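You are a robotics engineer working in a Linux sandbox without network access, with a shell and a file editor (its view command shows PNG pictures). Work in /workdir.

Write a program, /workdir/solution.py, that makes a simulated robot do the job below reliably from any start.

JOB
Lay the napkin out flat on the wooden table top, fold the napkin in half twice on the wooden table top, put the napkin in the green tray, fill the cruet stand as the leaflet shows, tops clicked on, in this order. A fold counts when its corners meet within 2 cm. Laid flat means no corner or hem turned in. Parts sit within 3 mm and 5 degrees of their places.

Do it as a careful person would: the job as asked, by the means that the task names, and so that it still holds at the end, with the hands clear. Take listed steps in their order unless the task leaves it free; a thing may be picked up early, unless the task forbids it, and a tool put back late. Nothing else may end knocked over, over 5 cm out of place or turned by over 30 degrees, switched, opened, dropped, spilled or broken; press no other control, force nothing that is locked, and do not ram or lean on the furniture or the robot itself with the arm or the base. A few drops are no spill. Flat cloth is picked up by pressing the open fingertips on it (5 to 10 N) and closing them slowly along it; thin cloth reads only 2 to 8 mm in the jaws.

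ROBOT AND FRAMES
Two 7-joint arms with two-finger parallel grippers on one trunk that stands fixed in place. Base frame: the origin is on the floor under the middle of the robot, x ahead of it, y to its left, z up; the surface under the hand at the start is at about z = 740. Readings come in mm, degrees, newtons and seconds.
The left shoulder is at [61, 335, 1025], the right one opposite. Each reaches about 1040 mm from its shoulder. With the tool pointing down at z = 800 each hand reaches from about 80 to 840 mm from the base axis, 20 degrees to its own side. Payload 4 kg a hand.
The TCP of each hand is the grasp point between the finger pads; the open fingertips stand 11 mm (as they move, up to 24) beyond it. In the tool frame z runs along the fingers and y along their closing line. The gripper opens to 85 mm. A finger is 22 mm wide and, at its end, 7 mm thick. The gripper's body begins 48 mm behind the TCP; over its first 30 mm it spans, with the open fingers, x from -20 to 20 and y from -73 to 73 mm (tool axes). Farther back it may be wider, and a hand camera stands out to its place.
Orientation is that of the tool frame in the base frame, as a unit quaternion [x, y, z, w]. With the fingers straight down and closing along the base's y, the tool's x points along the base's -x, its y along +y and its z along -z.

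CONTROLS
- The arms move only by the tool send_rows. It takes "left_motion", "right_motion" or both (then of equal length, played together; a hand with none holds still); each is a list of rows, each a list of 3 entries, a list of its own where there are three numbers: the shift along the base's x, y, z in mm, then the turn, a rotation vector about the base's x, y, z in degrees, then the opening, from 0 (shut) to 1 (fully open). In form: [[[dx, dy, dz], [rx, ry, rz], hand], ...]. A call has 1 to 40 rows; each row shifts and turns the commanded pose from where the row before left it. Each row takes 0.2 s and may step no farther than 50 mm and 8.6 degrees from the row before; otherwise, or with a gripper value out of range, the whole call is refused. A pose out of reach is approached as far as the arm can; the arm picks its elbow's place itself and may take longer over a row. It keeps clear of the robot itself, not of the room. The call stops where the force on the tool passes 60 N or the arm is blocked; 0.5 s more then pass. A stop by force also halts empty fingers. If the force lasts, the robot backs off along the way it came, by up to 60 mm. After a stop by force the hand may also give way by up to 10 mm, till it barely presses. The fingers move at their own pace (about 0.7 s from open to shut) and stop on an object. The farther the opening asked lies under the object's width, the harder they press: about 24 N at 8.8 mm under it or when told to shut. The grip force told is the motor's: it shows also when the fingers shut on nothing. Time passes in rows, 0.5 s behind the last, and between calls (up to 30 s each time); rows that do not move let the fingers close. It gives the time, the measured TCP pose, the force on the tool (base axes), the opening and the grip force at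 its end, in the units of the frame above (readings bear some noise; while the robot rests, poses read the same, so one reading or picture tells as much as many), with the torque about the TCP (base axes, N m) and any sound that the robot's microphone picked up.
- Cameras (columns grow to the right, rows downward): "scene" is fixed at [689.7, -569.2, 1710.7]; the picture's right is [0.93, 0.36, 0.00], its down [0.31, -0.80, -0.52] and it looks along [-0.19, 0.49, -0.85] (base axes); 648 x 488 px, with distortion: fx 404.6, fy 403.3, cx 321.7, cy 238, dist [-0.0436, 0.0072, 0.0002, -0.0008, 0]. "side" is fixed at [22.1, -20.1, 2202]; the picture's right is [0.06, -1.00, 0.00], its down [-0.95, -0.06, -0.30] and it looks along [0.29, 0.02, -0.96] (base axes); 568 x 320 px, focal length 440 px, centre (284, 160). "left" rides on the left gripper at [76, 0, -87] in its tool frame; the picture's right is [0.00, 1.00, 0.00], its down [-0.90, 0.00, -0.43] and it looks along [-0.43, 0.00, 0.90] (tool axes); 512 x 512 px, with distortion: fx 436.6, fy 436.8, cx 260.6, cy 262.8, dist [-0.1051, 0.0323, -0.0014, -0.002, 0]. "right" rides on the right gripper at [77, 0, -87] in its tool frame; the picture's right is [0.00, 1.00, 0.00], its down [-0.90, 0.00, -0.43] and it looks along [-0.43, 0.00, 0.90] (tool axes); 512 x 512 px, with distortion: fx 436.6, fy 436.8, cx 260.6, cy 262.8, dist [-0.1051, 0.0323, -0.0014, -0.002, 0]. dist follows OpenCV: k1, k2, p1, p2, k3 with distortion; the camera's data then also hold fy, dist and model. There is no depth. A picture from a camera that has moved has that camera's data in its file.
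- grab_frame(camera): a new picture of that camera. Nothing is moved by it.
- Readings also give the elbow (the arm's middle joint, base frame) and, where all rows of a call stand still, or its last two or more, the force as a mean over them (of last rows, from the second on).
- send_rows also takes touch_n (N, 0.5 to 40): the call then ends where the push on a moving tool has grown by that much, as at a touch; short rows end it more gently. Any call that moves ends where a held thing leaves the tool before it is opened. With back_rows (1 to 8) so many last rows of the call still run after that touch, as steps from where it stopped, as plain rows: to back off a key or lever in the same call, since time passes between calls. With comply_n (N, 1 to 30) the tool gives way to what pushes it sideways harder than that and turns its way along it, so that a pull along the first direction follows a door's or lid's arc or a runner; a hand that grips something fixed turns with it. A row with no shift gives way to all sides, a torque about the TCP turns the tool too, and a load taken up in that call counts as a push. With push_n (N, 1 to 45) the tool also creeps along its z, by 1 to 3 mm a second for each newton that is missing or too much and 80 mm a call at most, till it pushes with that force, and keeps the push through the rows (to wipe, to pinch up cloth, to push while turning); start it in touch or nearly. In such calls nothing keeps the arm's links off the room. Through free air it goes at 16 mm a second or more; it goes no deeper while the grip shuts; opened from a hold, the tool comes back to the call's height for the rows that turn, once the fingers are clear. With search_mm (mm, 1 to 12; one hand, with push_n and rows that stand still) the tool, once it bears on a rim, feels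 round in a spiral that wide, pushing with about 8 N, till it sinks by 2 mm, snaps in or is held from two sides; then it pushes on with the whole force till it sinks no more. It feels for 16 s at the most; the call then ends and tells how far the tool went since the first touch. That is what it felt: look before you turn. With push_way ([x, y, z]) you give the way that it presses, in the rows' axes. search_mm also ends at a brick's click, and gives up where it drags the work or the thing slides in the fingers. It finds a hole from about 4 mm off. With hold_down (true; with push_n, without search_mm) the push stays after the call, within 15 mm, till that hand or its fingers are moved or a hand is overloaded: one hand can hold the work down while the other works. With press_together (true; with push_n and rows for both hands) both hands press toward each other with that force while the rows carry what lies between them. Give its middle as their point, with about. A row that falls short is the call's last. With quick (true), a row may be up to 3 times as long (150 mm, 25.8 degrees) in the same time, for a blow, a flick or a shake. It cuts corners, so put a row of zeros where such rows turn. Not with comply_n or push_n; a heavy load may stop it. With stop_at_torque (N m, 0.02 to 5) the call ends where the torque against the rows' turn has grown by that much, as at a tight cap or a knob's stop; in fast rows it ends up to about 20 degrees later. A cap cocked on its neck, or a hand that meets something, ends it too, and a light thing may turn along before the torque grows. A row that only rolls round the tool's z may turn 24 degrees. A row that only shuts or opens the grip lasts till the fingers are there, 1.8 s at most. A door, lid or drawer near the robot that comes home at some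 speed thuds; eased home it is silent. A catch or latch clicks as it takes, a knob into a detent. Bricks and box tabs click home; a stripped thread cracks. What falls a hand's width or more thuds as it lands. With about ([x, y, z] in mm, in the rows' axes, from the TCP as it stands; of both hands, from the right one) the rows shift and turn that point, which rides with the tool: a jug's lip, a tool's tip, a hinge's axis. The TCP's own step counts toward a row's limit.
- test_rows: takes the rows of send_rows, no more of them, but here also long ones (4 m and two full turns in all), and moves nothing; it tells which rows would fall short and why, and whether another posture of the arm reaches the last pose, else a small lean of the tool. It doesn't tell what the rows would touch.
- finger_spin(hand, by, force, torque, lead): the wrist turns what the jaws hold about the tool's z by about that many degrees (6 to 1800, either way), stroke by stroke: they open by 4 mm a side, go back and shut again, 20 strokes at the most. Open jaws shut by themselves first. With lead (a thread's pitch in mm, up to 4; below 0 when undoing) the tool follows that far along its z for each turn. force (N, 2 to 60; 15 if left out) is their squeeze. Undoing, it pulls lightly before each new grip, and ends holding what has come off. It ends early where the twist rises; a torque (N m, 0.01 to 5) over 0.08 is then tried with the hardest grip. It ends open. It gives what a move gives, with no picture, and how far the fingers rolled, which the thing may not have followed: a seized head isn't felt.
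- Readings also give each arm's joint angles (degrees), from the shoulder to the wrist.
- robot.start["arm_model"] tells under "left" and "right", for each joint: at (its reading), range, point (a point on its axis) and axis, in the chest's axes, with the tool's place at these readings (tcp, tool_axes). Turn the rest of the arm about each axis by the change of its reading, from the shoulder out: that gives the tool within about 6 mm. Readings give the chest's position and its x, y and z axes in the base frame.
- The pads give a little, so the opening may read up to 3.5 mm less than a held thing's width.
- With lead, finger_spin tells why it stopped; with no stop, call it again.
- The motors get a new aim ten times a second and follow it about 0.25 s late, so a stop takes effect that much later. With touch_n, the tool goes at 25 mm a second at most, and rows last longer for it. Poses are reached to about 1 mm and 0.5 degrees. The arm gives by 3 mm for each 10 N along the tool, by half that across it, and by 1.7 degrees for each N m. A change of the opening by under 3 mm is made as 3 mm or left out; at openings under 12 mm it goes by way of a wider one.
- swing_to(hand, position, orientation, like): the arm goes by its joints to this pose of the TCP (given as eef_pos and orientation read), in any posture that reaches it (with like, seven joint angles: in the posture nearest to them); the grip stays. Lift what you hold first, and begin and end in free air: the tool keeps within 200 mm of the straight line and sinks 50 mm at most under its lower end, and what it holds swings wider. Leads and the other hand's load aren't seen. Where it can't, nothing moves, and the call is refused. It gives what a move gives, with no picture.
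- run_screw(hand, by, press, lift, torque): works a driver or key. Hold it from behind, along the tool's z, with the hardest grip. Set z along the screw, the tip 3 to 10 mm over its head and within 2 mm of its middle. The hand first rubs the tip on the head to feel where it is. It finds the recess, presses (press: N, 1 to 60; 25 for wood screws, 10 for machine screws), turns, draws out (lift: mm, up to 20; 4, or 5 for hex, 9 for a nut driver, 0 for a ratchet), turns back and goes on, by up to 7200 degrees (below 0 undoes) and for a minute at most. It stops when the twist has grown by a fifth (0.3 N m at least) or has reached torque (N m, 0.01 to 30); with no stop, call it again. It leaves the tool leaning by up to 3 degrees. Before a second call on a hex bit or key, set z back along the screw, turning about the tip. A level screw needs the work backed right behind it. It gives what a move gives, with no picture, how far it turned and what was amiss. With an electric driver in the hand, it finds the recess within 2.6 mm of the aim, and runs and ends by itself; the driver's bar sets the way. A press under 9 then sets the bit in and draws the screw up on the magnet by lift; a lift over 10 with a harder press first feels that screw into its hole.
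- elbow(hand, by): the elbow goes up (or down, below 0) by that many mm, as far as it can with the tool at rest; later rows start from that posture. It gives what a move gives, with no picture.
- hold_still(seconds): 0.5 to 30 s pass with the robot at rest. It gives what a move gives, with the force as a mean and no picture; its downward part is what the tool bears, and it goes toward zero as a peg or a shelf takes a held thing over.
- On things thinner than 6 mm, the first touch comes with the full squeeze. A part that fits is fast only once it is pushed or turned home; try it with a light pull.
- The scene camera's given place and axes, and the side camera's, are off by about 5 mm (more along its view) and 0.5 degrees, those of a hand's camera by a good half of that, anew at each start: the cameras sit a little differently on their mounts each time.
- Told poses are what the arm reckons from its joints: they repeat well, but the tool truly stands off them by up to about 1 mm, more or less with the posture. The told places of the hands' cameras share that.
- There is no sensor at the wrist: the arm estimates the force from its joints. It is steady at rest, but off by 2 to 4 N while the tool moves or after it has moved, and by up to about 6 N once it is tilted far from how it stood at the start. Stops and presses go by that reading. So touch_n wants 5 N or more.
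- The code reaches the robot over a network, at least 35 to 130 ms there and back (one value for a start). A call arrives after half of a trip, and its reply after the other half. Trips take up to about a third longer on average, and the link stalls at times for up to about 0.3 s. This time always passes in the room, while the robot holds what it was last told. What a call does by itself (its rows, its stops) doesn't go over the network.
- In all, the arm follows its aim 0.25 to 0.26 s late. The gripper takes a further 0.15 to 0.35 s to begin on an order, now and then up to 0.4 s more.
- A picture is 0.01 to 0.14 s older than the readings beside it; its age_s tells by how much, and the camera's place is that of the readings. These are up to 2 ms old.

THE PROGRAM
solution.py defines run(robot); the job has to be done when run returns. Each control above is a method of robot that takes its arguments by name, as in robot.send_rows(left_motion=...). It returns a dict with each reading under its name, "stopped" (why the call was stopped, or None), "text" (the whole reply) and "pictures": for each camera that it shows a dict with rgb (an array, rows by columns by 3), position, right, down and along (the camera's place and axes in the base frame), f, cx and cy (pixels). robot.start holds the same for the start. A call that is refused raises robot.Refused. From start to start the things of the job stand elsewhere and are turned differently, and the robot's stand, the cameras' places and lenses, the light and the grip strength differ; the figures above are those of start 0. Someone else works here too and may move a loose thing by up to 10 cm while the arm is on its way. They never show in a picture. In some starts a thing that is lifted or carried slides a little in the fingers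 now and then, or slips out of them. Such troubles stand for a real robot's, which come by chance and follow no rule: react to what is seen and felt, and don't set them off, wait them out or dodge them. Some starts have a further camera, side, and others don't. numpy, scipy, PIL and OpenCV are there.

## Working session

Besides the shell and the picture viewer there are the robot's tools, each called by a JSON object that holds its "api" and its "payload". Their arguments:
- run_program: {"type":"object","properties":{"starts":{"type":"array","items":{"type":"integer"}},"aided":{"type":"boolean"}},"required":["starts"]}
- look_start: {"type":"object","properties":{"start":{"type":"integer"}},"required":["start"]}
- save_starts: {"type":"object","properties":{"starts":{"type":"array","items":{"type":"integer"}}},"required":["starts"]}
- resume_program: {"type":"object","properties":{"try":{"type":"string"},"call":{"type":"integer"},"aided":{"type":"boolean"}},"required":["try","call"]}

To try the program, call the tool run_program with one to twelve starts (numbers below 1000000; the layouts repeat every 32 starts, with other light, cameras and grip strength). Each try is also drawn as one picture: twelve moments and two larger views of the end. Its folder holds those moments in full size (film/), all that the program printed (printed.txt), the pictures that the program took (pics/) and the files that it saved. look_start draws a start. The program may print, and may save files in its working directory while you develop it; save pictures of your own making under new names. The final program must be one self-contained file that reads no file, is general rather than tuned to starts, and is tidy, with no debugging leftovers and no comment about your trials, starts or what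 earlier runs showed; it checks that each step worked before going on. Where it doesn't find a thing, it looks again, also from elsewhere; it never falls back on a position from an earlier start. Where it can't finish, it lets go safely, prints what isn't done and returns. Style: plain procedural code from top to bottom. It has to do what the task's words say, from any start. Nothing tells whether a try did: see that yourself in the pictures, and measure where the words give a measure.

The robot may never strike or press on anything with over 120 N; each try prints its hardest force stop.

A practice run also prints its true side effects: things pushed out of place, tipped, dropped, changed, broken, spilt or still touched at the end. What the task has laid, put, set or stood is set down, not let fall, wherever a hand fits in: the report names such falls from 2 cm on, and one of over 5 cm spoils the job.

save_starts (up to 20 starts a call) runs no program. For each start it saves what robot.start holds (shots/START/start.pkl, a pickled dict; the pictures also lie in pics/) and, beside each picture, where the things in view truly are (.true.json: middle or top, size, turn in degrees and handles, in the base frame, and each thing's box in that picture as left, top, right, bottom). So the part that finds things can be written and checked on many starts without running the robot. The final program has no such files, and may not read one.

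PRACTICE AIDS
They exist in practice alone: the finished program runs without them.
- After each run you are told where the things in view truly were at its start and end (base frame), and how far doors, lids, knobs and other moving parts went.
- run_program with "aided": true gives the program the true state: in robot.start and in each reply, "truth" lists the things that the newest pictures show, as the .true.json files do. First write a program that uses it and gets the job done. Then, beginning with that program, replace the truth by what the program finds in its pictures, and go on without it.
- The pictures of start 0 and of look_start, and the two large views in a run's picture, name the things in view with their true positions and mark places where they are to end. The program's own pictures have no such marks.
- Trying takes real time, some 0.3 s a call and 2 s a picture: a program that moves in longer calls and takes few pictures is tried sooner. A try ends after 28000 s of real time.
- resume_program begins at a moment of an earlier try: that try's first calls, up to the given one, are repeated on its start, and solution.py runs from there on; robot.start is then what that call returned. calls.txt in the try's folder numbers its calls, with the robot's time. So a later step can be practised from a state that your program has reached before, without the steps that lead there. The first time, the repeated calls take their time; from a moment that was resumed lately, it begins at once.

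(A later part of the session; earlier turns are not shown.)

```bash
cd /workdir; sed -n 300,570p dev/p7_napkin.py
```

```text
    follow(route(stops, 35))
    wide = np.arange(3.0, (276 - distance(*map(fingertips, HANDS))) / 2, 3.0)
    if len(wide) and holding():
        follow({hand: [(position(hand) + [0, SIDE[hand] * step, 0], orientation(hand)) for step in wide] for hand in HANDS}, touch_n=6)
    span = distance(*map(fingertips, HANDS)) - 4
    lay_down(start, end - [way * 12, 0], TABLE + 30, 254, 90, span, level)
    comb_out(end, way, span, level)
    if span < 255 and share_a_hem(*plan["holds"].values()):
        set_grip(HANDS, [0] * 4, push_n=4)
        slide_fingers({hand: np.array([0.0, SIDE[hand]]) for hand in HANDS}, [13, 28, *[PINCH_WIDTH] * 3], 4)
    clear_off()
    return True


def comb_out(end, way, span, turns):
    """Touches down moving inward and back, which brushes the tips that hang beside the fingers outward on the table."""
    follow(route([pair_at(end - [way * back, 0], TABLE + z, 90, span - narrower, turns)
                  for back, z, narrower in ((14, 24, 10), (22, 7, 36), (22, 7, 36), (0, 7, 0))], 7))


def both_ways(stages, span, yaws, width, roll=0.0):
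    """The better of the two ways to share out the ends of a line: its cost, stages and turns."""
    plans = []
    for flip in (0, 180):
        turned = [(middle, z, angle + flip) for middle, z, angle in stages]
        crossed = max(abs(wrap(turned[0][2] - 90)) - 95, 0)
        if crossed < 45:
            cost, turns = plan_pair(turned, span, dict.fromkeys(HANDS, yaws), width, roll * (1 - flip / 90))
            plans.append((cost + crossed / 8, turned, turns))
    return min(plans, key=lambda plan: plan[0])


def smooth(shape, corners):
    """Draws ridges out of the spread napkin with the open fingertips of both hands, wherever it lies too narrow."""
    pulls = 0
    for first, second, third, fourth in (corners, np.roll(corners, -1, axis=0)):
        for share in (0.18, 0.82):
            ends = [shape["outline"][np.argmin(np.linalg.norm(shape["outline"] - a - (b - a) * share, axis=1))]
                    for a, b in ((fourth, third), (first, second))]
            width, middle = distance(*ends), np.mean(ends, axis=0)
            hems = [end + unit(middle - end) * 9 + np.mgrid[-6:7:3, -6:7:3].reshape(2, -1).T for end in ends]
            if width > NAPKIN - 7 or max(bulge(shape, hem, 60) for hem in hems) > 7:
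                continue
            _, ((_, _, angle),), turns = both_ways([(middle, TABLE, heading(ends[0] - ends[1]))], width - 64, (0, 180), FULL_OPENING)
            over, on = (pair_at(middle, TABLE + up, angle, width - 2 * inset, turns, fingertip_reach(FULL_OPENING))
                        for up, inset in ((20, 32), (4, 12)))
            if come_over(over, FULL_OPENING, 25):
                follow(route([over, on], 10))
                set_grip(HANDS, [FULL_OPENING] * 4, push_n=5)
                step = at_height(direction(angle), 0) * (NAPKIN + 4 - width) / 10
                follow({hand: [(position(hand) + SIDE[hand] * step * count, orientation(hand)) for count in range(1, 6)] for hand in HANDS}, push_n=4)
                shift(HANDS, UP * 45, 25)
                pulls += 1
    return pulls


def on_free_wood(shape):
    line = np.c_[shape["outline"], np.zeros(len(shape["outline"])) + TABLE]
    return board_distance(line[:, :2]).min() > -5 and room_at(line).min() > -5


def lay_flat():
    """Works on the napkin until it lies flat on the wood: it is smoothed while that helps, and else spread anew."""
    before = misses = passes = 0
    while passes < MOST_PASSES:
        shape = see_napkin(work_middle())
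        add_relief(shape, view_aslant("left", shape["picture"]))
        corners, sides, stray = as_rectangle(shape)
        share = open_share(shape)
        if before + 0.015 < share < 0.975 and sides.min() > NAPKIN - 60 and stray < 30 and smooth(shape, corners):
            before = share
            continue
        if share > 0.955 and nothing_turned_in(shape) and on_free_wood(shape):
            return shape
        before, passes = 0, passes + 1
        plan = misses < 2 and choose_holds(shape, 0.04 * min(passes - 1, 4) + 0.12 * misses)
        if plan:
            misses = 0 if spread(plan) else misses + 1
        else:
            fetch_napkin(shape)
            misses = 0
    raise Unfinished("the napkin could not be laid flat")


def folded_to(shape, length, width):
    """Whether the napkin's outline has the size that even layers give."""
    _, sides, stray = as_rectangle(shape)
    excess = np.sort(sides) - [width, width, length, length]
    return stray < 15 and excess.min() > -16 and excess.max() < 14


def corners_meet(shape, loose=0):
    """Whether the twice folded napkin has its corners together. Those that lie apart jut from the outline as steps."""
    corners = np.roll(as_rectangle(shape)[0], -loose, axis=0)
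    line = shape["outline"][np.linalg.norm(shape["outline"] - corners[0], axis=1) < 60]
    steps = line[np.argmax(line @ direction(heading(corners[0] - corners[2]) + np.array([-31, 31])), axis=0)] if len(line) else corners[:2]
    return folded_to(shape, NAPKIN / 2, NAPKIN / 2) and distance(*steps) < CORNERS_MEET


def leaning(hand, tip, yaw, lean):
    """The pose with the fingertips at a point and as much of a lean as the arm's reach allows."""
    for share in np.linspace(1, 0, 13):
        axes = tool_axes(yaw, lean * share)
        if wrist_in_range(hand, tip - axes[:, 2] * FINGERS, axes):
            return tip - axes[:, 2] * FINGERS, axes
    return tip_pose(hand, tip, yaw)


def fold_first(shape):
    """Lifts the flat napkin by its midline and lays it down toward the left, so that the halves lie on each other.

    The left hand keeps hold of the crease's far end. Returns the strip's corners and that hand's pitch on the cloth, or None.
    """
    middle, corners = work_middle(), as_rectangle(shape)[0]
    far, near = (hem_middle(shape["picture"], *corners[pair]) for pair in ([1, 2], [3, 0]))
    centre, span, angle = (far + near) / 2, distance(far, near) - 32, heading(far - near)
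    start, end = middle - [0, 145], middle + [0, 120]
    stages = [(centre, TABLE, angle), (start, TABLE + 165, 0), (end, TABLE, 0)]
    _, turns = plan_pair(stages, span, {"left": (0,), "right": (0, 180)}, 38)
    if not pinch(pair_at(*stages[0], span, turns), 38):
        return None
    pitch = yaw_and_lean(orientation("left"))[1] @ direction(angle)
    follow(route([pair_at(centre - [0, 30], TABLE + 170, angle, span, turns)], 20))
    lay_down(start, end, TABLE, 135, 0, span * 1.02, turns)
    clear_off(["right"])
    move("right", *tip_pose("right", at_height(middle - [60, 130], TABLE + 200), 0))
    strip = napkin_shape([view_from("right", middle - [70, 40], 470, 0.0)], middle + [0, 60])
    if strip and holding(["left"]):
        strip["outline"] = strip["outline"][np.linalg.norm(strip["outline"] - fingertips("left")[:2], axis=1) > 45]
        corners, sides, _ = as_rectangle(strip)
        if np.abs(sides - [NAPKIN, NAPKIN / 2] * 2).max() < 14:
            return corners, pitch
    clear_off(["left"])
    return None


def take_loose_corners(angle, pitch):
    """The left hand stands the strip's far end up as a flap, and the right hand takes both of its loose corners by their faces."""
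    hinge, outward, held = direction(angle + 180 - FLAP_ANGLE), direction(angle + 90 - FLAP_ANGLE), fingertips("left")[:2]
    yaw, height = angle - FLAP_ANGLE, 97.0
    foot = held - outward * height
    stops = [{"left": leaning("left", at_height(foot + outward * height * direction(90 * share)[0], TABLE + 6 + height * direction(90 * share)[1]),
                              angle - FLAP_ANGLE * share, -hinge * (FLAP_ANGLE + pitch) * share)} for share in (1 / 3, 2 / 3, 1)]
    flap = stops[-1]["left"][1] @ turn([0, -pitch, 0])
    point, axes = leaning("right", at_height(foot, TABLE + 6 + height) + flap @ [-10, -8, 122], yaw, hinge * 25)
    state["grip"]["right"] = 60
    if travel("right", *eased("right", point - axes[:, 2] * 70 + UP * 40, axes)):
        return False
    follow(route(stops, 15))
    for deeper in (0, 8):
        follow(route([{"right": (point + axes[:, 2] * depth, axes)} for depth in (-50, deeper)], 15))
        set_grip(["right"], [40, 20, 10, 0, 0])
        if opening("right") > TWO_LAYERS:
            return True
        set_grip(["right"], [60])
    return False


def fold_second(corners, pitch):
    """Carries the strip's far end over to its near end, along a line that neither drags the lower half nor rolls the crease."""
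    angle = heading(corners[1] - corners[0])
    along, across = direction(angle), direction(angle + 90)
    if take_loose_corners(angle, pitch):
        span = np.linalg.norm(fingertips("left") - fingertips("right")) - 2
        stops = []
        for far, z, yaw, outward, back in ((150, 138, -90, 58, 0), (90, 78, -130, 50, 18), (25, 17, -165, 38, 35), (10, 11, -170, 35, 35)):
            right = at_height(corners[0] + along * far + across * 15, TABLE + z)
            stops.append({"left": leaning("left", right + at_height(across * span - along * 3, 0), angle + yaw, -across * outward),
                          "right": leaning("right", right, angle - 90, along * back + across * outward / 6)})
        follow(route(stops, 16))
    set_grip(HANDS, [8, 14])
    follow(path_to({hand: (position(hand) - orientation(hand)[:, 2] * 35, orientation(hand)) for hand in HANDS}, 10))
    clear_off()
    for hand in HANDS:
        rest(hand)
    return see_napkin(corners[0] + (along + across) * NAPKIN / 4)


def locate_tray():
    """Fixes the tray's place from above; it is looked for from farther off if it is not where it was."""
    for away, reach in ((490, 30), (600, 150), (660, 150)):
        near = state["tray"]["foot"][:2]
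        tray = find_patch([view_from("left", near, away, 0.0)], "tray", TRAY, TABLE + TRAY[2] - 2, near, reach, range(-45, 45, 5))
        if tray["score"] > 0.45:
            state["tray"] = tray
            return
    raise Unfinished("the tray was not found")


def slide_pressed(place, goal, yaw, width):
    """Slides cloth along the table under the left hand's pressing fingertips, which turn from a yaw to none."""
    start, end = (tip_pose("left", at_height(xy, TABLE + 14), angle, fingers=fingertip_reach(width)) for xy, angle in ((place, yaw), (goal, 0)))
    if come_over({"left": start}, width, 30):
        move("left", *start, speed=10)
        set_grip(["left"], [width] * 6, push_n=5)
        move("left", at_height(end[0], position("left")[2]), end[1], speed=12, push_n=5)
        shift(["left"], UP * 60, 25)


def slide_to_tray(shape):
    """Slides the folded napkin until its closed corner points into the tray."""
    corners, ahead = as_rectangle(shape)[0], wrap(state["tray"]["yaw"], 90) + TRAY_APPROACH
    goal, angle = state["tray"]["foot"][:2] - direction(ahead) * 275, ahead - heading(corners[2] - corners[0])
    while room_at(at_height(goal + direction(ahead - 90) * NAPKIN / 2.8, TABLE), ["tray"]) < 15:
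        goal[0] -= 5
    slide_pressed(corners.mean(0), goal, -angle, FULL_OPENING)
    return see_napkin(goal)


def put_in_tray(shape):
    """Takes the closed corner with one finger on the napkin and one beyond it, and draws it in straight and low over the rim."""
    corners, middle, square = as_rectangle(shape)[0], state["tray"]["foot"][:2], wrap(state["tray"]["yaw"], 90)
    closed = min(corners, key=lambda corner: distance(corner, middle))
    ahead, width, inset = heading(closed - corners.mean(0)), 60, 50
    start, end = closed - direction(ahead) * inset, middle + direction(square + 137) * 76
    pose = tip_pose("left", at_height(start + direction(ahead) * width / 2, TABLE + 2), ahead - 90, 0, -3, fingertip_reach(width))
    if not pinch({"left": pose}, width, -direction(ahead)):
        return see_napkin(corners.mean(0))
    follow(route([{"left": leaning("left", at_height(start + (end - start) * share, TABLE + z), ahead + (square + 131 - ahead) * share - 90,
                                   -direction(ahead) * back)}
                  for share, z, back in ((0.06, 45, 12), (0.2, 58, 20), (0.45, 58, 20), (0.7, 55, 20), (1, 14, 20))], 14))
    set_grip(["left"], [13, 25, 37, 37])
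    withdraw("left", 80)
    return see_napkin(middle, TABLE + 9)


def in_tray(shape):
    line = np.c_[shape["outline"], np.zeros(len(shape["outline"]))]
    return np.abs(local(state["tray"], line)[:, :2]).max() < TRAY[0] / 2 - 6


def uncover_stand():
    """Draws the napkin off the stand, if it lies on it, by a flat place far from it."""
    for _ in range(4):
        shape = see_napkin(work_middle() - [0, 60])
        cells = np.c_[shape["cells"], np.zeros(len(shape["cells"]))]
        if "stand" in state and (np.abs(local(state["stand"], cells)[:, :2]).max(1) < STAND[0] / 2).sum() < 120:
            return
        add_relief(shape, view_aslant("left", shape["picture"]))
        stand = state.get("stand", state["board"])["foot"][:2]
        hold = max((hold for pair in possible_holds(shape) for hold in pair),
                   key=lambda hold: hold["worth"] + distance(hold["point"], stand) / 300 + min(room_at(at_height(hold["point"], TABLE)), 45) / 30)
        goals = hold["point"] + np.outer(np.arange(10, 120, 10), unit(hold["point"] - stand))
        free = np.cumprod([hand_room([tip_pose("left", at_height(goal, TABLE), 0)], 14, ["stand"]) > 12 for goal in goals])
        slide_pressed(hold["point"], goals[max(free.sum() - 1, 0)], 0, 14)
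        if "stand" not in state:
            rest("left")
            survey()
    rest("left")
    survey(["stand"])


def do_napkin():
    """A fold whose corners do not meet is shaken out and made anew."""
    for _ in range(MOST_FOLDS):
        strip = fold_first(lay_flat())
        if not strip:
            continue
        shape = fold_second(*strip)
        if not corners_meet(shape):
            continue
        locate_tray()
        shape = slide_to_tray(see_napkin(shape["cells"].mean(0)))
        for _ in range(3):
            if distance(shape["cells"].mean(0), state["tray"]["foot"]) > TRAY[0]:
                shape = put_in_tray(shape)
        if in_tray(shape) and corners_meet(shape, 1):
            return
    raise Unfinished("the napkin could not be folded neatly and put in the tray")
```

```bash
cd /workdir; cat dev/p4_survey.py dev/labbase.py dev/lab.sh dev/x10.py dev/xlib.py
```

```text
# ---------------------------------------------------------------- keeping track of things

# The least score at which a thing counts as seen.
SURE = {"cruet": 0.4, "shaker": 0.42, "top": 0.62, "pourer": 0.5, "stand": 0.16}
# Places over the table, from the board's middle, from which the right camera looks for things.
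VIEWPOINTS = [(40, -220), (40, 120), (-90, -60), (190, -120), (-90, -330), (20, 330), (190, -380)]
REST = {"left": np.array([480.0, 400.0, 1050.0]), "right": np.array([480.0, -430.0, 1050.0])}


def rest(hand):
    """Takes an empty hand to its place of rest, and its arm back to a plain posture if it has wound itself up."""
    state["grip"][hand] = FULL_OPENING
    stuck = travel(hand, REST[hand], tool_axes(0.0))
    if stuck:
        withdraw(hand, max(1020 - position(hand)[2], 0))
    joints = reading(hand, "joint angles")
    if (stuck or min(joints[1], joints[5]) < 0 or abs(joints[4]) > 100) and position(hand)[2] > 960:
        pose = {"position": REST[hand].tolist(), "orientation": Rotation.from_matrix(tool_axes(0.0)).as_quat().tolist()}
        state["reply"] = state["robot"].swing_to(hand=hand, **pose, like=[0, 20, 0, 80, 0, 80, 0])


def view_from(hand, xy, away=490.0, yaw=None):
    """A picture of a place on the table from as nearly straight above as the arm allows."""
    state["grip"][hand] = FULL_OPENING
    outward = direction(bearing(hand, xy))
    for tilt in sorted(range(-45, 46, 5), key=abs):
        lean = -outward * tilt
        pose = looking_down(at_height(xy, TABLE) - away * tool_axes(0.0, lean)[:, 2], heading(outward) if yaw is None else yaw, lean)
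        if comfortable(hand, *pose) and hand_room([pose], FULL_OPENING) > 20 and not travel(hand, *pose):
            break
    return look(hand)


def view_aslant(hand, picture):
    """A second picture of what a picture shows, from some way to one side."""
    aim = on_level(picture, [picture["cx"], picture["cy"]], TABLE)[0]
    for side in (90, 45, 270, 135, 315, 0, 180, 225):
        along = turn(at_height(direction(side + 90), 0) * 20) @ picture["along"]
        pose = looking_down(aim - along * 520, 0.0, unit(along[:2]) * np.degrees(np.arccos(-along[2])))
        if comfortable(hand, *pose) and hand_room([pose], FULL_OPENING) > 20 and not travel(hand, *pose):
            break
    return look(hand)


def look_closely(point, yaw, ignore=(), load=None):
    """A picture of a point from the nearest that has room, with the camera on the side `yaw` if it can be."""
    poses = []
    for swing in sorted(range(-180, 180, 30), key=abs):
        for away in (170, 230):
            axes = tool_axes(yaw + swing)
            for _ in range(3):
                axes = eased("right", point - axes @ [-40, 0, away], axes)[1]
            pose = point - axes @ [-40, 0, away], axes
            if comfortable("right", *pose):
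                poses.append((min(hand_room([pose], state["grip"]["right"], ignore, load), 20), pose))
    for _, pose in sorted(poses, key=lambda entry: -entry[0])[:6]:
        stopped = travel("right", *pose, ignore=ignore, load=load)
        if stopped != OUT_OF_REACH:
            if stopped and load is not None:
                raise Lost
            return look("right")
    raise Unfinished("a thing lies out of the right hand's reach")


def sightings(pictures, name):
    """The places where the pictures show a loose part of this name's kind, the surest first."""
    places = [middle_of(name)[:2]] if name in state else []
    places += [place for picture in pictures for place in likely_places(picture, name)]
    avoid = [(state["stand"]["foot"], STAND[0] / 2)] if "stand" in state else []
    found = []
    for part in find_part(pictures, name, places, avoid):
        part["middle"] = part["foot"] + part["axis"] * MIDDLE[KINDS[name]]
        if part["score"] > SURE[KINDS[name]] and all(distance(part["middle"], other["middle"]) > 16 for other in found):
            found.append(part)
    return found


def twin_of(name):
    return next((other for other in KINDS if other != name and KINDS[other] == KINDS[name] and name.split()[1] == other.split()[1]
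                 and KINDS[name] in ("top", "pourer")), None)


def note_parts(pictures):
    """Notes where the pictures show the parts that are still loose."""
    loose = [name for name in KINDS if name not in state["placed"]]
    for name in loose:
        twins = [other for other in loose if other in (name, twin_of(name))]
        if name == twins[0]:
            found = sightings(pictures, name)
            for other in twins:
                state.pop(other, None)
            state.update(zip(twins, found))


def note_stand(stand):
    """Keeps the count of the wells as the stand is seen anew."""
    if "stand" in state:
        stand["yaw"] = state["stand"]["yaw"] + wrap(stand["yaw"] - state["stand"]["yaw"], 90)
    state["stand"] = stand
    for name in state["placed"]:
        state[name] = {"foot": seat_of(name), "axis": UP}


def survey(wanted=(), pictures=()):
    """Looks over the table, and on from other places as long as a wanted thing is missing."""
    pictures = list(pictures)
    for count, offset in enumerate(VIEWPOINTS, 1):
        pictures.append(view_from("right", state["board"]["foot"][:2] + offset))
        if count >= 2:
            stand = search_stand(pictures)
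            if stand["score"] > SURE["stand"]:
                note_stand(stand)
            note_parts(pictures)
            if all(name in state for name in wanted):
                return pictures
    raise Unfinished("not found: " + ", ".join(name for name in wanted if name not in state))


def first_look():
    """Finds the board, the tray and the leaflet from high above, then all the loose things."""
    follow(path_to({"left": (np.array([450.0, 200.0, 1200.0]), tool_axes(bearing("left", [450, 200]))),
                    "right": (np.array([450.0, -450.0, 1200.0]), tool_axes(bearing("right", [450, -450])))}))
    for hand in HANDS:
        raise_elbow(hand)
    pictures = []
    for x, left, right in ((570, 130, -500), (600, 230, -380), (570, 40, -600)):
        follow(path_to({"left": looking_down(np.array([x, left, 1400.0])), "right": looking_down(np.array([x, right, 1400.0]))}))
        pictures += [look(hand) for hand in HANDS]
        state["board"] = find_patch(pictures, "grey", BOARD, TABLE + BOARD[2], np.array([500, -375]), 200, (-4, 0, 4))
        near = state["board"]["foot"][:2] + [-80, 610]
        state["tray"] = find_patch(pictures, "tray", TRAY, TABLE + TRAY[2] - 2, near, 150, range(-30, 31, 5))
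        state["leaflet"] = find_leaflet(pictures)
        if all(state[name]["score"] > 0.45 for name in ("board", "tray", "leaflet")):
            break
    else:
        raise Unfinished("the board, the tray or the leaflet was not found")
    rest("left")
    survey((), pictures)


def locate(name, yaw):
    """Fixes the place of a loose part from close by; searches for it if it is no longer where it was."""
    state["grip"]["right"] = FULL_OPENING
    for _ in range(5):
        if name not in state:
            survey([name])
        expected, twin = middle_of(name), twin_of(name)
        found = sightings([look_closely(expected, yaw)], name)
        if twin in state and len(found) == 1 and distance(found[0]["middle"], middle_of(twin)) < 12 < distance(found[0]["middle"], expected):
            found = []
        if not found:
            del state[name]
            continue
        found.sort(key=lambda part: distance(part["middle"], expected))
        state[name] = found[0]
        if len(found) > 1 and twin and twin not in state["placed"]:
            state[twin] = found[1]
        if distance(found[0]["middle"], expected) < 35:
            return
    raise Unfinished(f"the {name} was not found")


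def locate_stand(yaw, ignore=(), load=None):
    """Fixes the stand's place from close by; with a load in the hand it only notes a clear change."""
    for _ in range(4):
        expected = state["stand"]
        pictures = [look_closely(expected["foot"] + UP * (STAND[2] + 40 * bool(state["placed"])), yaw, ignore, load)]
        stand = find_stand(pictures, grid_about(expected["foot"], 8, 4, expected["yaw"] + np.arange(-4, 5, 4)))
        wider = find_stand(pictures, grid_about(expected["foot"], 112, 7, range(0, 90, 9))) if stand["score"] < 0.22 else stand
        if wider["score"] > max(stand["score"] + 0.05, SURE["stand"]):
            note_stand(wider)
        elif stand["score"] > SURE["stand"] or load is not None:
            if load is None:
                note_stand(stand)
            return
        else:
            survey()
            yaw += 60
    raise Unfinished("the stand was not found")
FIX={128:[(475,-275,0),(421,302,-1),(702,-42,0)],130:[(425,-425,0),(332,219,0),(657,-259,-2)],133:[(475,-325,0),(379,282,-3),(690,-160,3)],134:[(475,-375,0),(388,253,11),(712,-111,-7)],136:[(525,-325,0),(442,267,-5),(719,-80,0)],138:[(425,-375,0),(328,274,8),(649,-172,2)],140:[(525,-275,0),(417,305,-6),(710,-58,0)],142:[(475,-375,0),(385,245,-17),(693,-130,-2)],149:[(525,-325,0),(458,308,2),(764,-84,12)],152:[(575,-425,0),(472,190,0),(776,-175,-1)],155:[(425,-425,0),(353,199,-6),(638,-195,-4)]}
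FIX[194]=FIX[130]; FIX[192]=FIX[128]; FIX[216]=FIX[152]; FIX[197]=FIX[133]; FIX[204]=FIX[140]; FIX[206]=FIX[142]
PLY={134: [3, 2, 1, 0], 136: [3, 2, 1, 0], 138: [3, 2, 1, 0], 149: [3, 2, 1, 0]}
def own():
    return np.array(true_of('napkin')[0]['own_corners'])
def tips(tag,cams=('scene',)):
    for c in cams: X['tag']=tag+'-'+c; state['robot'].grab_frame(camera=c)
    if not true_of('napkin'): return log('  TIP',tag,'unseen')
    C=own(); out=[]
    for h in HANDS:
        A=orientation(h); t=position(h)+A[:,2]*FINGERS; k=X.setdefault('k'+h,int(np.argmin(np.linalg.norm(C-t,axis=1))))
        o=A[:,1]*np.sign(A[:,1]@(t-position(HANDS[h=='left']))); f=np.cross(o,UP)*SIDE[h]; d=C[k]-t
        out.append(f"{h[0]}{k} out {d@o:.0f} fwd {d@f:.0f} up {d[2]:.0f} z{t[2]-740:.0f} o{opening(h)} |")
    log('  TIP',tag,X['file'][:4],*out)
def ply(tag,cams=('scene',)):
    for c in cams: X['tag']=tag+'-'+c; state['robot'].grab_frame(camera=c)
    if not true_of('napkin'): return log('  PLY',tag,'unseen')
    C=own()[X['ply']]; m=C[1]*[1,1,0]+[0,0,740]
    log('  PLY',tag,X['file'][:4],'B',m[:2].round(),*(f"{n}{(c-m).round().astype(int).tolist()}".replace(' ','') for n,c in zip('ABCD',C)),'max',round(max(distance(a,b) for a in C for b in C)),[opening(h) for h in HANDS])
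def run(robot):
    resumed(robot,*FIX[START]); state['dropped']=[]; X['ply']=PLY.get(START); guarded(job)
    print(''.join(l for l in open('log.txt') if not l.startswith('    ')))

def strip():
    c=as_rectangle(S:=see_napkin(work_middle()+[0,60]))[0]; closed,loose=(hem_middle(S['picture'],*c[p]) for p in([2,3],[0,1])); ply('strip')
    return closed,loose,unit(closed-loose),heading(closed-loose),np.array([work_middle()[0],c.mean(0)[1]])
def xp(hand,tip,yaw,pitch,width,force=8,away=0):
    pose=tip_pose(hand,at_height(tip,TABLE),yaw,-pitch,fingers=fingertip_reach(width)+.7)
    if come_over({hand:(pose[0]-pose[1][:,2]*40+at_height(direction(yaw)*away,0),pose[1])},width,15):
        move(hand,pose[0]-pose[1][:,2]*18,pose[1],speed=15); ply('over',(hand,)); pinch_up({hand:pose},width,force=force); ply('pinched',(hand,))
    else: log('  no way')
def finish(left,right,turns,middle,lag=0,hang=135):
    centre,span,angle=(left+right)/2,distance(left,right),heading(left-right); start,end=middle-[165,0],middle+[110,0]
    follow(route([pair_at(centre,TABLE+60,angle,span,turns,lag=lag),pair_at(centre-[30,0],TABLE+170,angle,span,turns,lag=lag)],20))
    follow(route([pair_at(start,TABLE+170,90,span*1.015,turns,lag=lag)],25)); ply('hang2',('right','scene'))
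    lay_down(start,end,TABLE,hang,90,span*1.015,turns,lag=lag); ply('laid2',('right',))
    clear_off(); s=see_napkin(middle+[35,0]); ply('FOLDED'); return s
def snap(tag,cams=('scene','left','right')):
    for c in cams: X['tag']=tag+'-'+c; state['robot'].grab_frame(camera=c)
    if not true_of('napkin'): return log('  AT',tag,'unseen')
    log('  AT',tag,X['file'][:4],*(f"{n}{(c-[0,0,740]).round().astype(int).tolist()}".replace(' ','') for n,c in zip('ABCD',own()[X['ply']])),*(f"{h[0]}{(position(h)+orientation(h)[:,2]*24-[0,0,740]).round().astype(int).tolist()}o{opening(h)}".replace(' ','') for h in HANDS),f"gap {gap_between({h:(position(h),orientation(h)) for h in HANDS},20):.0f} c{X['calls']}")
def cs(a): return direction(a)
def tip(h): return position(h)+orientation(h)[:,2]*24
def at_tip(p,yaw,lean): A=tool_axes(yaw,lean); return np.asarray(p,float)-A[:,2]*24,A
def intool(h,k):
    return ((own()[X['ply']][k]-tip(h))@orientation(h)).round().tolist()
def hook(name,f):
    g=globals()[name]
    def h(*a,**k): f('pre',*a); r=g(*a,**k); f('post',*a); return r
    globals()[name]=h
def drag(hand,hold,facing,points,trail=125,flip=180,pitch=0,cams=('scene','left')):
    here=at_height(hold,6); out=[]
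    for p in points:
        p=np.array(p,float); n=int(np.linalg.norm(p-here)/14)+1; step=(p-here)/n; L=[]
        for i in range(n):
            here=here+step; facing+=np.degrees(step[:2]@direction(facing+90)/trail)
            L.append({hand:tip_pose(hand,here+UP*TABLE,facing-flip,pitch)})
        follow(route(L,20)); snap(f'drag{facing:.0f}',cams)

def quick(steps,hands=HANDS):
    return send({f"{h}_motion":[[list(map(float,d)),[0.,0.,0.],state['grip'][h]/85] for d in steps] for h in hands},quick=True)
#!/bin/bash
# lab.sh START 'python body of job()'
cd /workdir; (cat dev/labbase.py; echo "START=$1"; echo "def job():"; echo "$2" | sed 's/^/    /') > dev/x7.py; dev/build.sh x7
def run(robot):
    xinit(robot); napkin_traces(); globals().update(MOST_FOLDS=1)
    f=choose_holds
    def capped(*a):
        if state['reply']['clock']>CAP: raise Unfinished('time cap')
        return f(*a)
    globals()['choose_holds']=capped
    before('comb_out',lambda:tips('pre',('left','right'))); after('comb_out',lambda:tips('combed',('left','right')))
    before('fold_second',lambda:peek('strip',('right',))); after('take_loose_corners',lambda:peek('taken',('right',)))
    if guarded(first_look) and guarded(clear_work_area): guarded(do_napkin)
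CAP=330


import time, json, traceback
LOG=open('log.txt','w'); JL=open('joints.txt','w')
np.set_printoptions(suppress=True,linewidth=170,precision=1)
def log(*a):
    print(*a,file=LOG,flush=True)
X={'n':0,'calls':0,'truth':{},'tag':''}
class Spy:
    def __init__(s,robot): s.r=robot; s.start=robot.start; s.Refused=robot.Refused
    def __getattr__(s,name):
        def call(**k):
            r=getattr(s.r,name)(**k); X['calls']+=1
            if 'right_eef_pos' in r: print(X['calls'],name,r['clock'],*(f"{h[0]} {np.round(r[h+'_eef_pos'])} {np.round(r[h+'_joint angles'])}" for h in HANDS),file=JL,flush=True)
            if name=='grab_frame':
                X['n']+=1; h=k['camera']; p=r['pictures'][h]; f=f"x{X['n']:03d}_{X['tag']}"; X['file']=f
                cv2.imwrite(f+'.png',p['rgb'][:,:,::-1]); d={a:(v.tolist() if hasattr(v,'tolist') else v) for a,v in p.items() if a!='rgb'}
                if h in HANDS: d.update(hand=h,tcp=position(h).tolist(),axes=orientation(h).tolist(),opening=opening(h))
                d['truth']=X['last']=r.get('truth') or []; json.dump(d,open(f+'.json','w'))
            elif name=='send_rows':
                hs=[h for h in HANDS if h+'_motion' in k]; o={a:v for a,v in k.items() if 'motion' not in a}
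                extra=[l for l in r['text'].split('\n') if l.startswith(('heard','the right tool','the left tool')) or 'short' in l]
                if o or r['stopped'] or extra or X.get('all') or (len(k[hs[0]+'_motion'])==1 and not any(k[hs[0]+'_motion'][0][0])):
                    log(f"    c{X['calls']} t{r['clock']:.0f}",*(f"{h[0]}{np.array(r[h+'_eef_pos'])} F{np.array(r[h+'_contact_force']).round()} o{r[h+'_opening']}" for h in hs),o or '',(r['stopped'] or '').split(':',1)[-1][:46],[e[:130] for e in extra] or '',reading(hs[0],'joint angles').round() if 'short' in r['text'] else '')
            elif name=='test_rows' and 'fall short' in r['text']: log('    test:',r['text'][:170].replace('\n',' ').replace('(1 is at the shoulder)',''),reading([h for h in HANDS if h+'_motion' in k][0],'joint angles').round())
            elif name=='elbow': log('    elbow',reading(k['hand'],'joint angles').round(),'->',np.round(r[k['hand']+'_joint angles']))
            return r
        return call
def true_of(name):
    return [t for t in X.get('last',[]) if t['name']=={'pourer':'pourer','top':'shaker top'}.get(KINDS.get(name),{'stand':'cruet stand'}.get(name,name))]
def short(a):
    if isinstance(a,dict): return a.get('name','{}')
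    if isinstance(a,(float,np.floating)): return f'{a:.0f}'
    return a if isinstance(a,(str,int,bool)) else ''
def trace(name,after=None):
    f=globals()[name]
    def g(*a,**k):
        old=X['tag']; X['tag']=(name+'-'+str(short(a[0]) if a else '')).replace(' ','-').strip('-')
        if not after: log(f"{name} {' '.join(str(short(x)) for x in a)} c{X['calls']} t{state['reply']['clock']:.0f}")
        try: r=f(*a,**k)
        except Lost: log('  LOST in',name); raise
        finally: X['tag']=old
        if after: after(r,*a)
        return r
    g.__name__=name; globals()[name]=g
def a_locate(r,name,yaw):
    s=state[name]; c=s['foot']+s['axis']*height_of(name)/2; T=true_of(name); t=min(T,key=lambda t:distance(t['centre'],c)) if T else None
    log('  locate',name,X['file'][:4],c.round(),f"tilt {tilt_of(s['axis']):.0f} to {heading(s['axis']):.0f} s{s['score']:.2f}",*(('err',c-t['centre'],'tilt',t['tilt']) if t else ()))
def a_stand(r,yaw,*a):
    s=state['stand']; T=true_of('stand')
    log('  stand',X['file'][:4],s['foot'].round(),f"s{s['score']:.2f}",*(('err',s['foot']+13*UP-T[0]['centre'],round(wrap(s['yaw']-T[0]['yaw'],90),1)) if T else ()))
    if not a and state['placed']:
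        n=state['placed'][-1]; c=seat_of(n)+UP*height_of(n)/2; T=true_of(n)
        if T: t=min(T,key=lambda t:distance(t['centre'],c)); log('  PLACED',n,'true-seat',t['centre']-c,'tilt',t['tilt'])
def a_take(r,name,up): log('  took',name,*(('foot',r['foot'],'pitch',round(np.degrees(np.arctan2(r['axis'][0],-r['axis'][2]))),'gf',state['reply']['right_gripper_force']) if r else ('NONE',)))
def xinit(robot):
    state.update(robot=Spy(robot),reply=robot.start,cameras={},placed=[],clicks=0,random=np.random.default_rng(0),grip={h:(85.0 if robot.start[h+'_opening']>80 else 0.0 if robot.start[h+'_opening']<9 else robot.start[h+'_opening']) for h in HANDS})
    for n in('survey','set_aside','lay_ready','recover','mount','park_stand','fit_in','press_home','first_look'): trace(n)
    trace('locate',a_locate); trace('locate_stand',a_stand); trace('take',a_take); trace('sits_in_place',lambda r,n:log('  sits',n,r)); before('let_go',lambda:'held' in state and 'stand' in state and log('  depth',round(foot_height(state['held'])-seat_of(state['held']['name'])[2],1))); X['t0']=time.time()
def guarded(f,*a):
    try: f(*a); log('DONE',f.__name__,f"t{state['reply']['clock']:.0f} real {time.time()-X['t0']:.0f}"); return True
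    except Unfinished as e: log('UNFINISHED',f.__name__,e)
    except Exception: log('CRASH',traceback.format_exc()[-900:])

def plan_png(shape,tag,marks=()):
    p=shape['picture']; o=np.arange(-200,200,1.0); mid=(shape['outline'].min(0)+shape['outline'].max(0))/2; P=np.stack(np.meshgrid(mid[0]-o,mid[1]-o,[741.],indexing='ij'),-1)[:,:,0]
    im=cv2.remap(p['rgb'][:,:,::-1].copy(),project(p,P).astype(np.float32),None,cv2.INTER_CUBIC); px=lambda q:(int(round(mid[1]-q[1]+200)),int(round(mid[0]-q[0]+200)))
    for q in shape['outline'][::5]: cv2.circle(im,px(q),0,(255,255,0),-1)
    for i,q in enumerate(shape['truth'].get('own_corners',[])): cv2.putText(im,str(i),px(q),0,0.45,(255,0,0),2); cv2.circle(im,px(q),2,(255,0,0),-1)
    for a,b,col in marks: cv2.line(im,px(a),px(b),col,2)
    cv2.putText(im,tag,(4,392),0,0.6,(0,255,255),2); cv2.imwrite(shape['file'],im)
def a_see(shape,*a):
    T=true_of('napkin'); t=shape['truth']=T[0] if T else {}; c,sides,stray=as_rectangle(shape); shape['file']='n'+X['file'][1:4]+'.png'; X['shape']=shape
    C=np.array(t.get('own_corners',np.zeros((4,3)))); d=lambda i,j:round(distance(C[i],C[j])); D=sorted(d(i,j) for i in range(4) for j in range(i))
    shape['tag']=f"{t.get('lies_open')} "+(f"gap {D[-1]}" if D[-1]<60 else f"gaps {D[0]},{D[1]}" if D[1]<60 else '')+f" st{stray:.0f}"; plan_png(shape,shape['tag'])
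    log('  SEE',shape['file'],shape['tag'],'sides',sides.round(),'z',C[:,2]-740,'top',t.get('top_z'),'mid',c.mean(0).round())
def a_pinch(r,poses,width,*a):
    log('  pinch',width,*(f"{h[0]} yaw {yaw_and_lean(p[1])[0]:.0f} lean {np.linalg.norm(yaw_and_lean(p[1])[1]):.0f} o{opening(h)}" for h,p in poses.items()))
    if 'shape' in X: plan_png(X['shape'],X['shape']['tag'],[((p[0]+p[1][:,2]*24-p[1][:,1]*width/2),(p[0]+p[1][:,2]*24+p[1][:,1]*width/2),(0,255,0) if h=='left' else (255,0,255)) for h,p in poses.items()])
def a_corners(r,shape):
    C=np.array(X['shape']['truth'].get('own_corners',np.zeros((4,3))))[:,:2]
    log('  corners',*(f"{a['worth']:.2f}/{b['worth']:.2f}{a['red']}:{np.argmin(D)}@{D.min():.0f}".replace(', ','') for a,b in r if a['red'] and max(a['worth'],b['worth'])>0 for D in [np.linalg.norm(C-(a['point']-37*a['along']-15*a['inward']),axis=1)]),'hems',sum(not a['red'] and a['worth']>0.2 for a,b in r))
def a_relief(r,s,p):
    o=np.arange(-200,200,1.0); mid=(s['outline'].min(0)+s['outline'].max(0))/2; P=np.stack(np.meshgrid(mid[0]-o,mid[1]-o,indexing='ij'),-1)
    im=cv2.applyColorMap(np.clip((sample(s['relief'],(P-s['origin'])[...,::-1]/2)+2)*10,0,255).astype(np.uint8),cv2.COLORMAP_TURBO)
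    M=np.zeros((400,400),np.uint8); cv2.fillPoly(M,[np.round((mid-s['outline']+200)[:,::-1]).astype(np.int32)],1); im[M==0]=0; cv2.imwrite('h'+s['file'][1:],im)
def tips(tag,cams=('scene',)):
    for c in cams: X['tag']=tag+'-'+c; state['robot'].grab_frame(camera=c)
    if not true_of('napkin'): return log('  TIP',tag,'unseen')
    C=np.array(true_of('napkin')[0]['own_corners']); out=[]
    for h in HANDS:
        t=fingertips(h); k=int(np.argmin(np.linalg.norm(C-t,axis=1))); d=C[k]-t
        out.append(f"{h[0]}{k} out {d[1]*SIDE[h]:.0f} x {d[0]:.0f} z{C[k][2]-740:.0f} o{opening(h)} |")
    log('  TIP',tag,X['file'][:4],*out)
def a_lay(r,start,end,floor,hang,angle,span,turns):
    log('  laid',start.round(),end.round(),f'span {span:.0f}',*(f"{h[0]} o{opening(h)} err {np.linalg.norm(position(h)-pair_at(end,floor+6,angle,span,turns)[h][0]):.0f}" for h in turns))
    pass
def napkin_traces():
    for n in('spread','smooth','fetch_napkin','fold_first','fold_second','put_in_tray','uncover_stand','slide_pressed'): trace(n)
    trace('see_napkin',a_see); trace('pinch_up',a_pinch); trace('possible_holds',a_corners); trace('add_relief',a_relief); trace('lay_down',a_lay); trace('corners_meet',a_meet)
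    trace('choose_holds',lambda r,*a:log('  holds',r and ''.join('C' if h['red'] else 'a' for h in r['holds'].values())+f" span {r['span']:.0f} way {r['way']} angle {r['angle']:.0f} final {share_a_hem(*r['holds'].values())} worth {[round(h['worth'],2) for h in r['holds'].values()]}"))
    trace('locate_tray',lambda r:log('  tray',state['tray']))
def a_meet(r,shape,loose=0):
    c=np.roll(as_rectangle(shape)[0],-loose,axis=0); L=shape['outline'][np.linalg.norm(shape['outline']-c[0],axis=1)<60]; o=heading(c[0]-c[2])
    log('  MEET',bool(r),shape['tag'],[round(distance(*L[np.argmax(L@direction(o+np.array([-a,a])),axis=0)])) for a in (27,31,35)] if len(L) else '',(np.array(shape['truth'].get('own_corners',np.zeros((4,3))))-[0,0,740]).astype(int).tolist())

def resumed(robot,board,tray,leaflet):
    r=robot.hold_still(seconds=0.5); robot.start.update({k:v for k,v in r.items() if k not in robot.start})
    robot.start.setdefault('arm_model',{'left':{'axis':[[0,0,-1]]*7,'tool_axes':[[0,0,-1]]*3},'right':{'axis':[[0,0,1]]*7,'tool_axes':[[0,0,-1]]*3}})
    xinit(robot); napkin_traces(); state['reply']=r
    for k,v in (('board',board),('tray',tray),('leaflet',leaflet)): state[k]={'foot':np.array([v[0],v[1],740.]),'yaw':v[2]}
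def peek(tag,cams=('scene',)):
    for c in cams: X['tag']=tag+'-'+c; state['robot'].grab_frame(camera=c)
    T=true_of('napkin')
    if T: C=np.array(T[0]['own_corners']); log('  PEEK',tag,X['file'][:4],(C-[0,0,740]).astype(int).tolist(),'top',T[0]['top_z'],[opening(h) for h in HANDS])
def before(name,f):
    g=globals()[name]; globals()[name]=lambda *a,**k:(f(),g(*a,**k))[1]
def after(name,f):
    g=globals()[name]; globals()[name]=lambda *a,**k:(g(*a,**k),f())[0]
```

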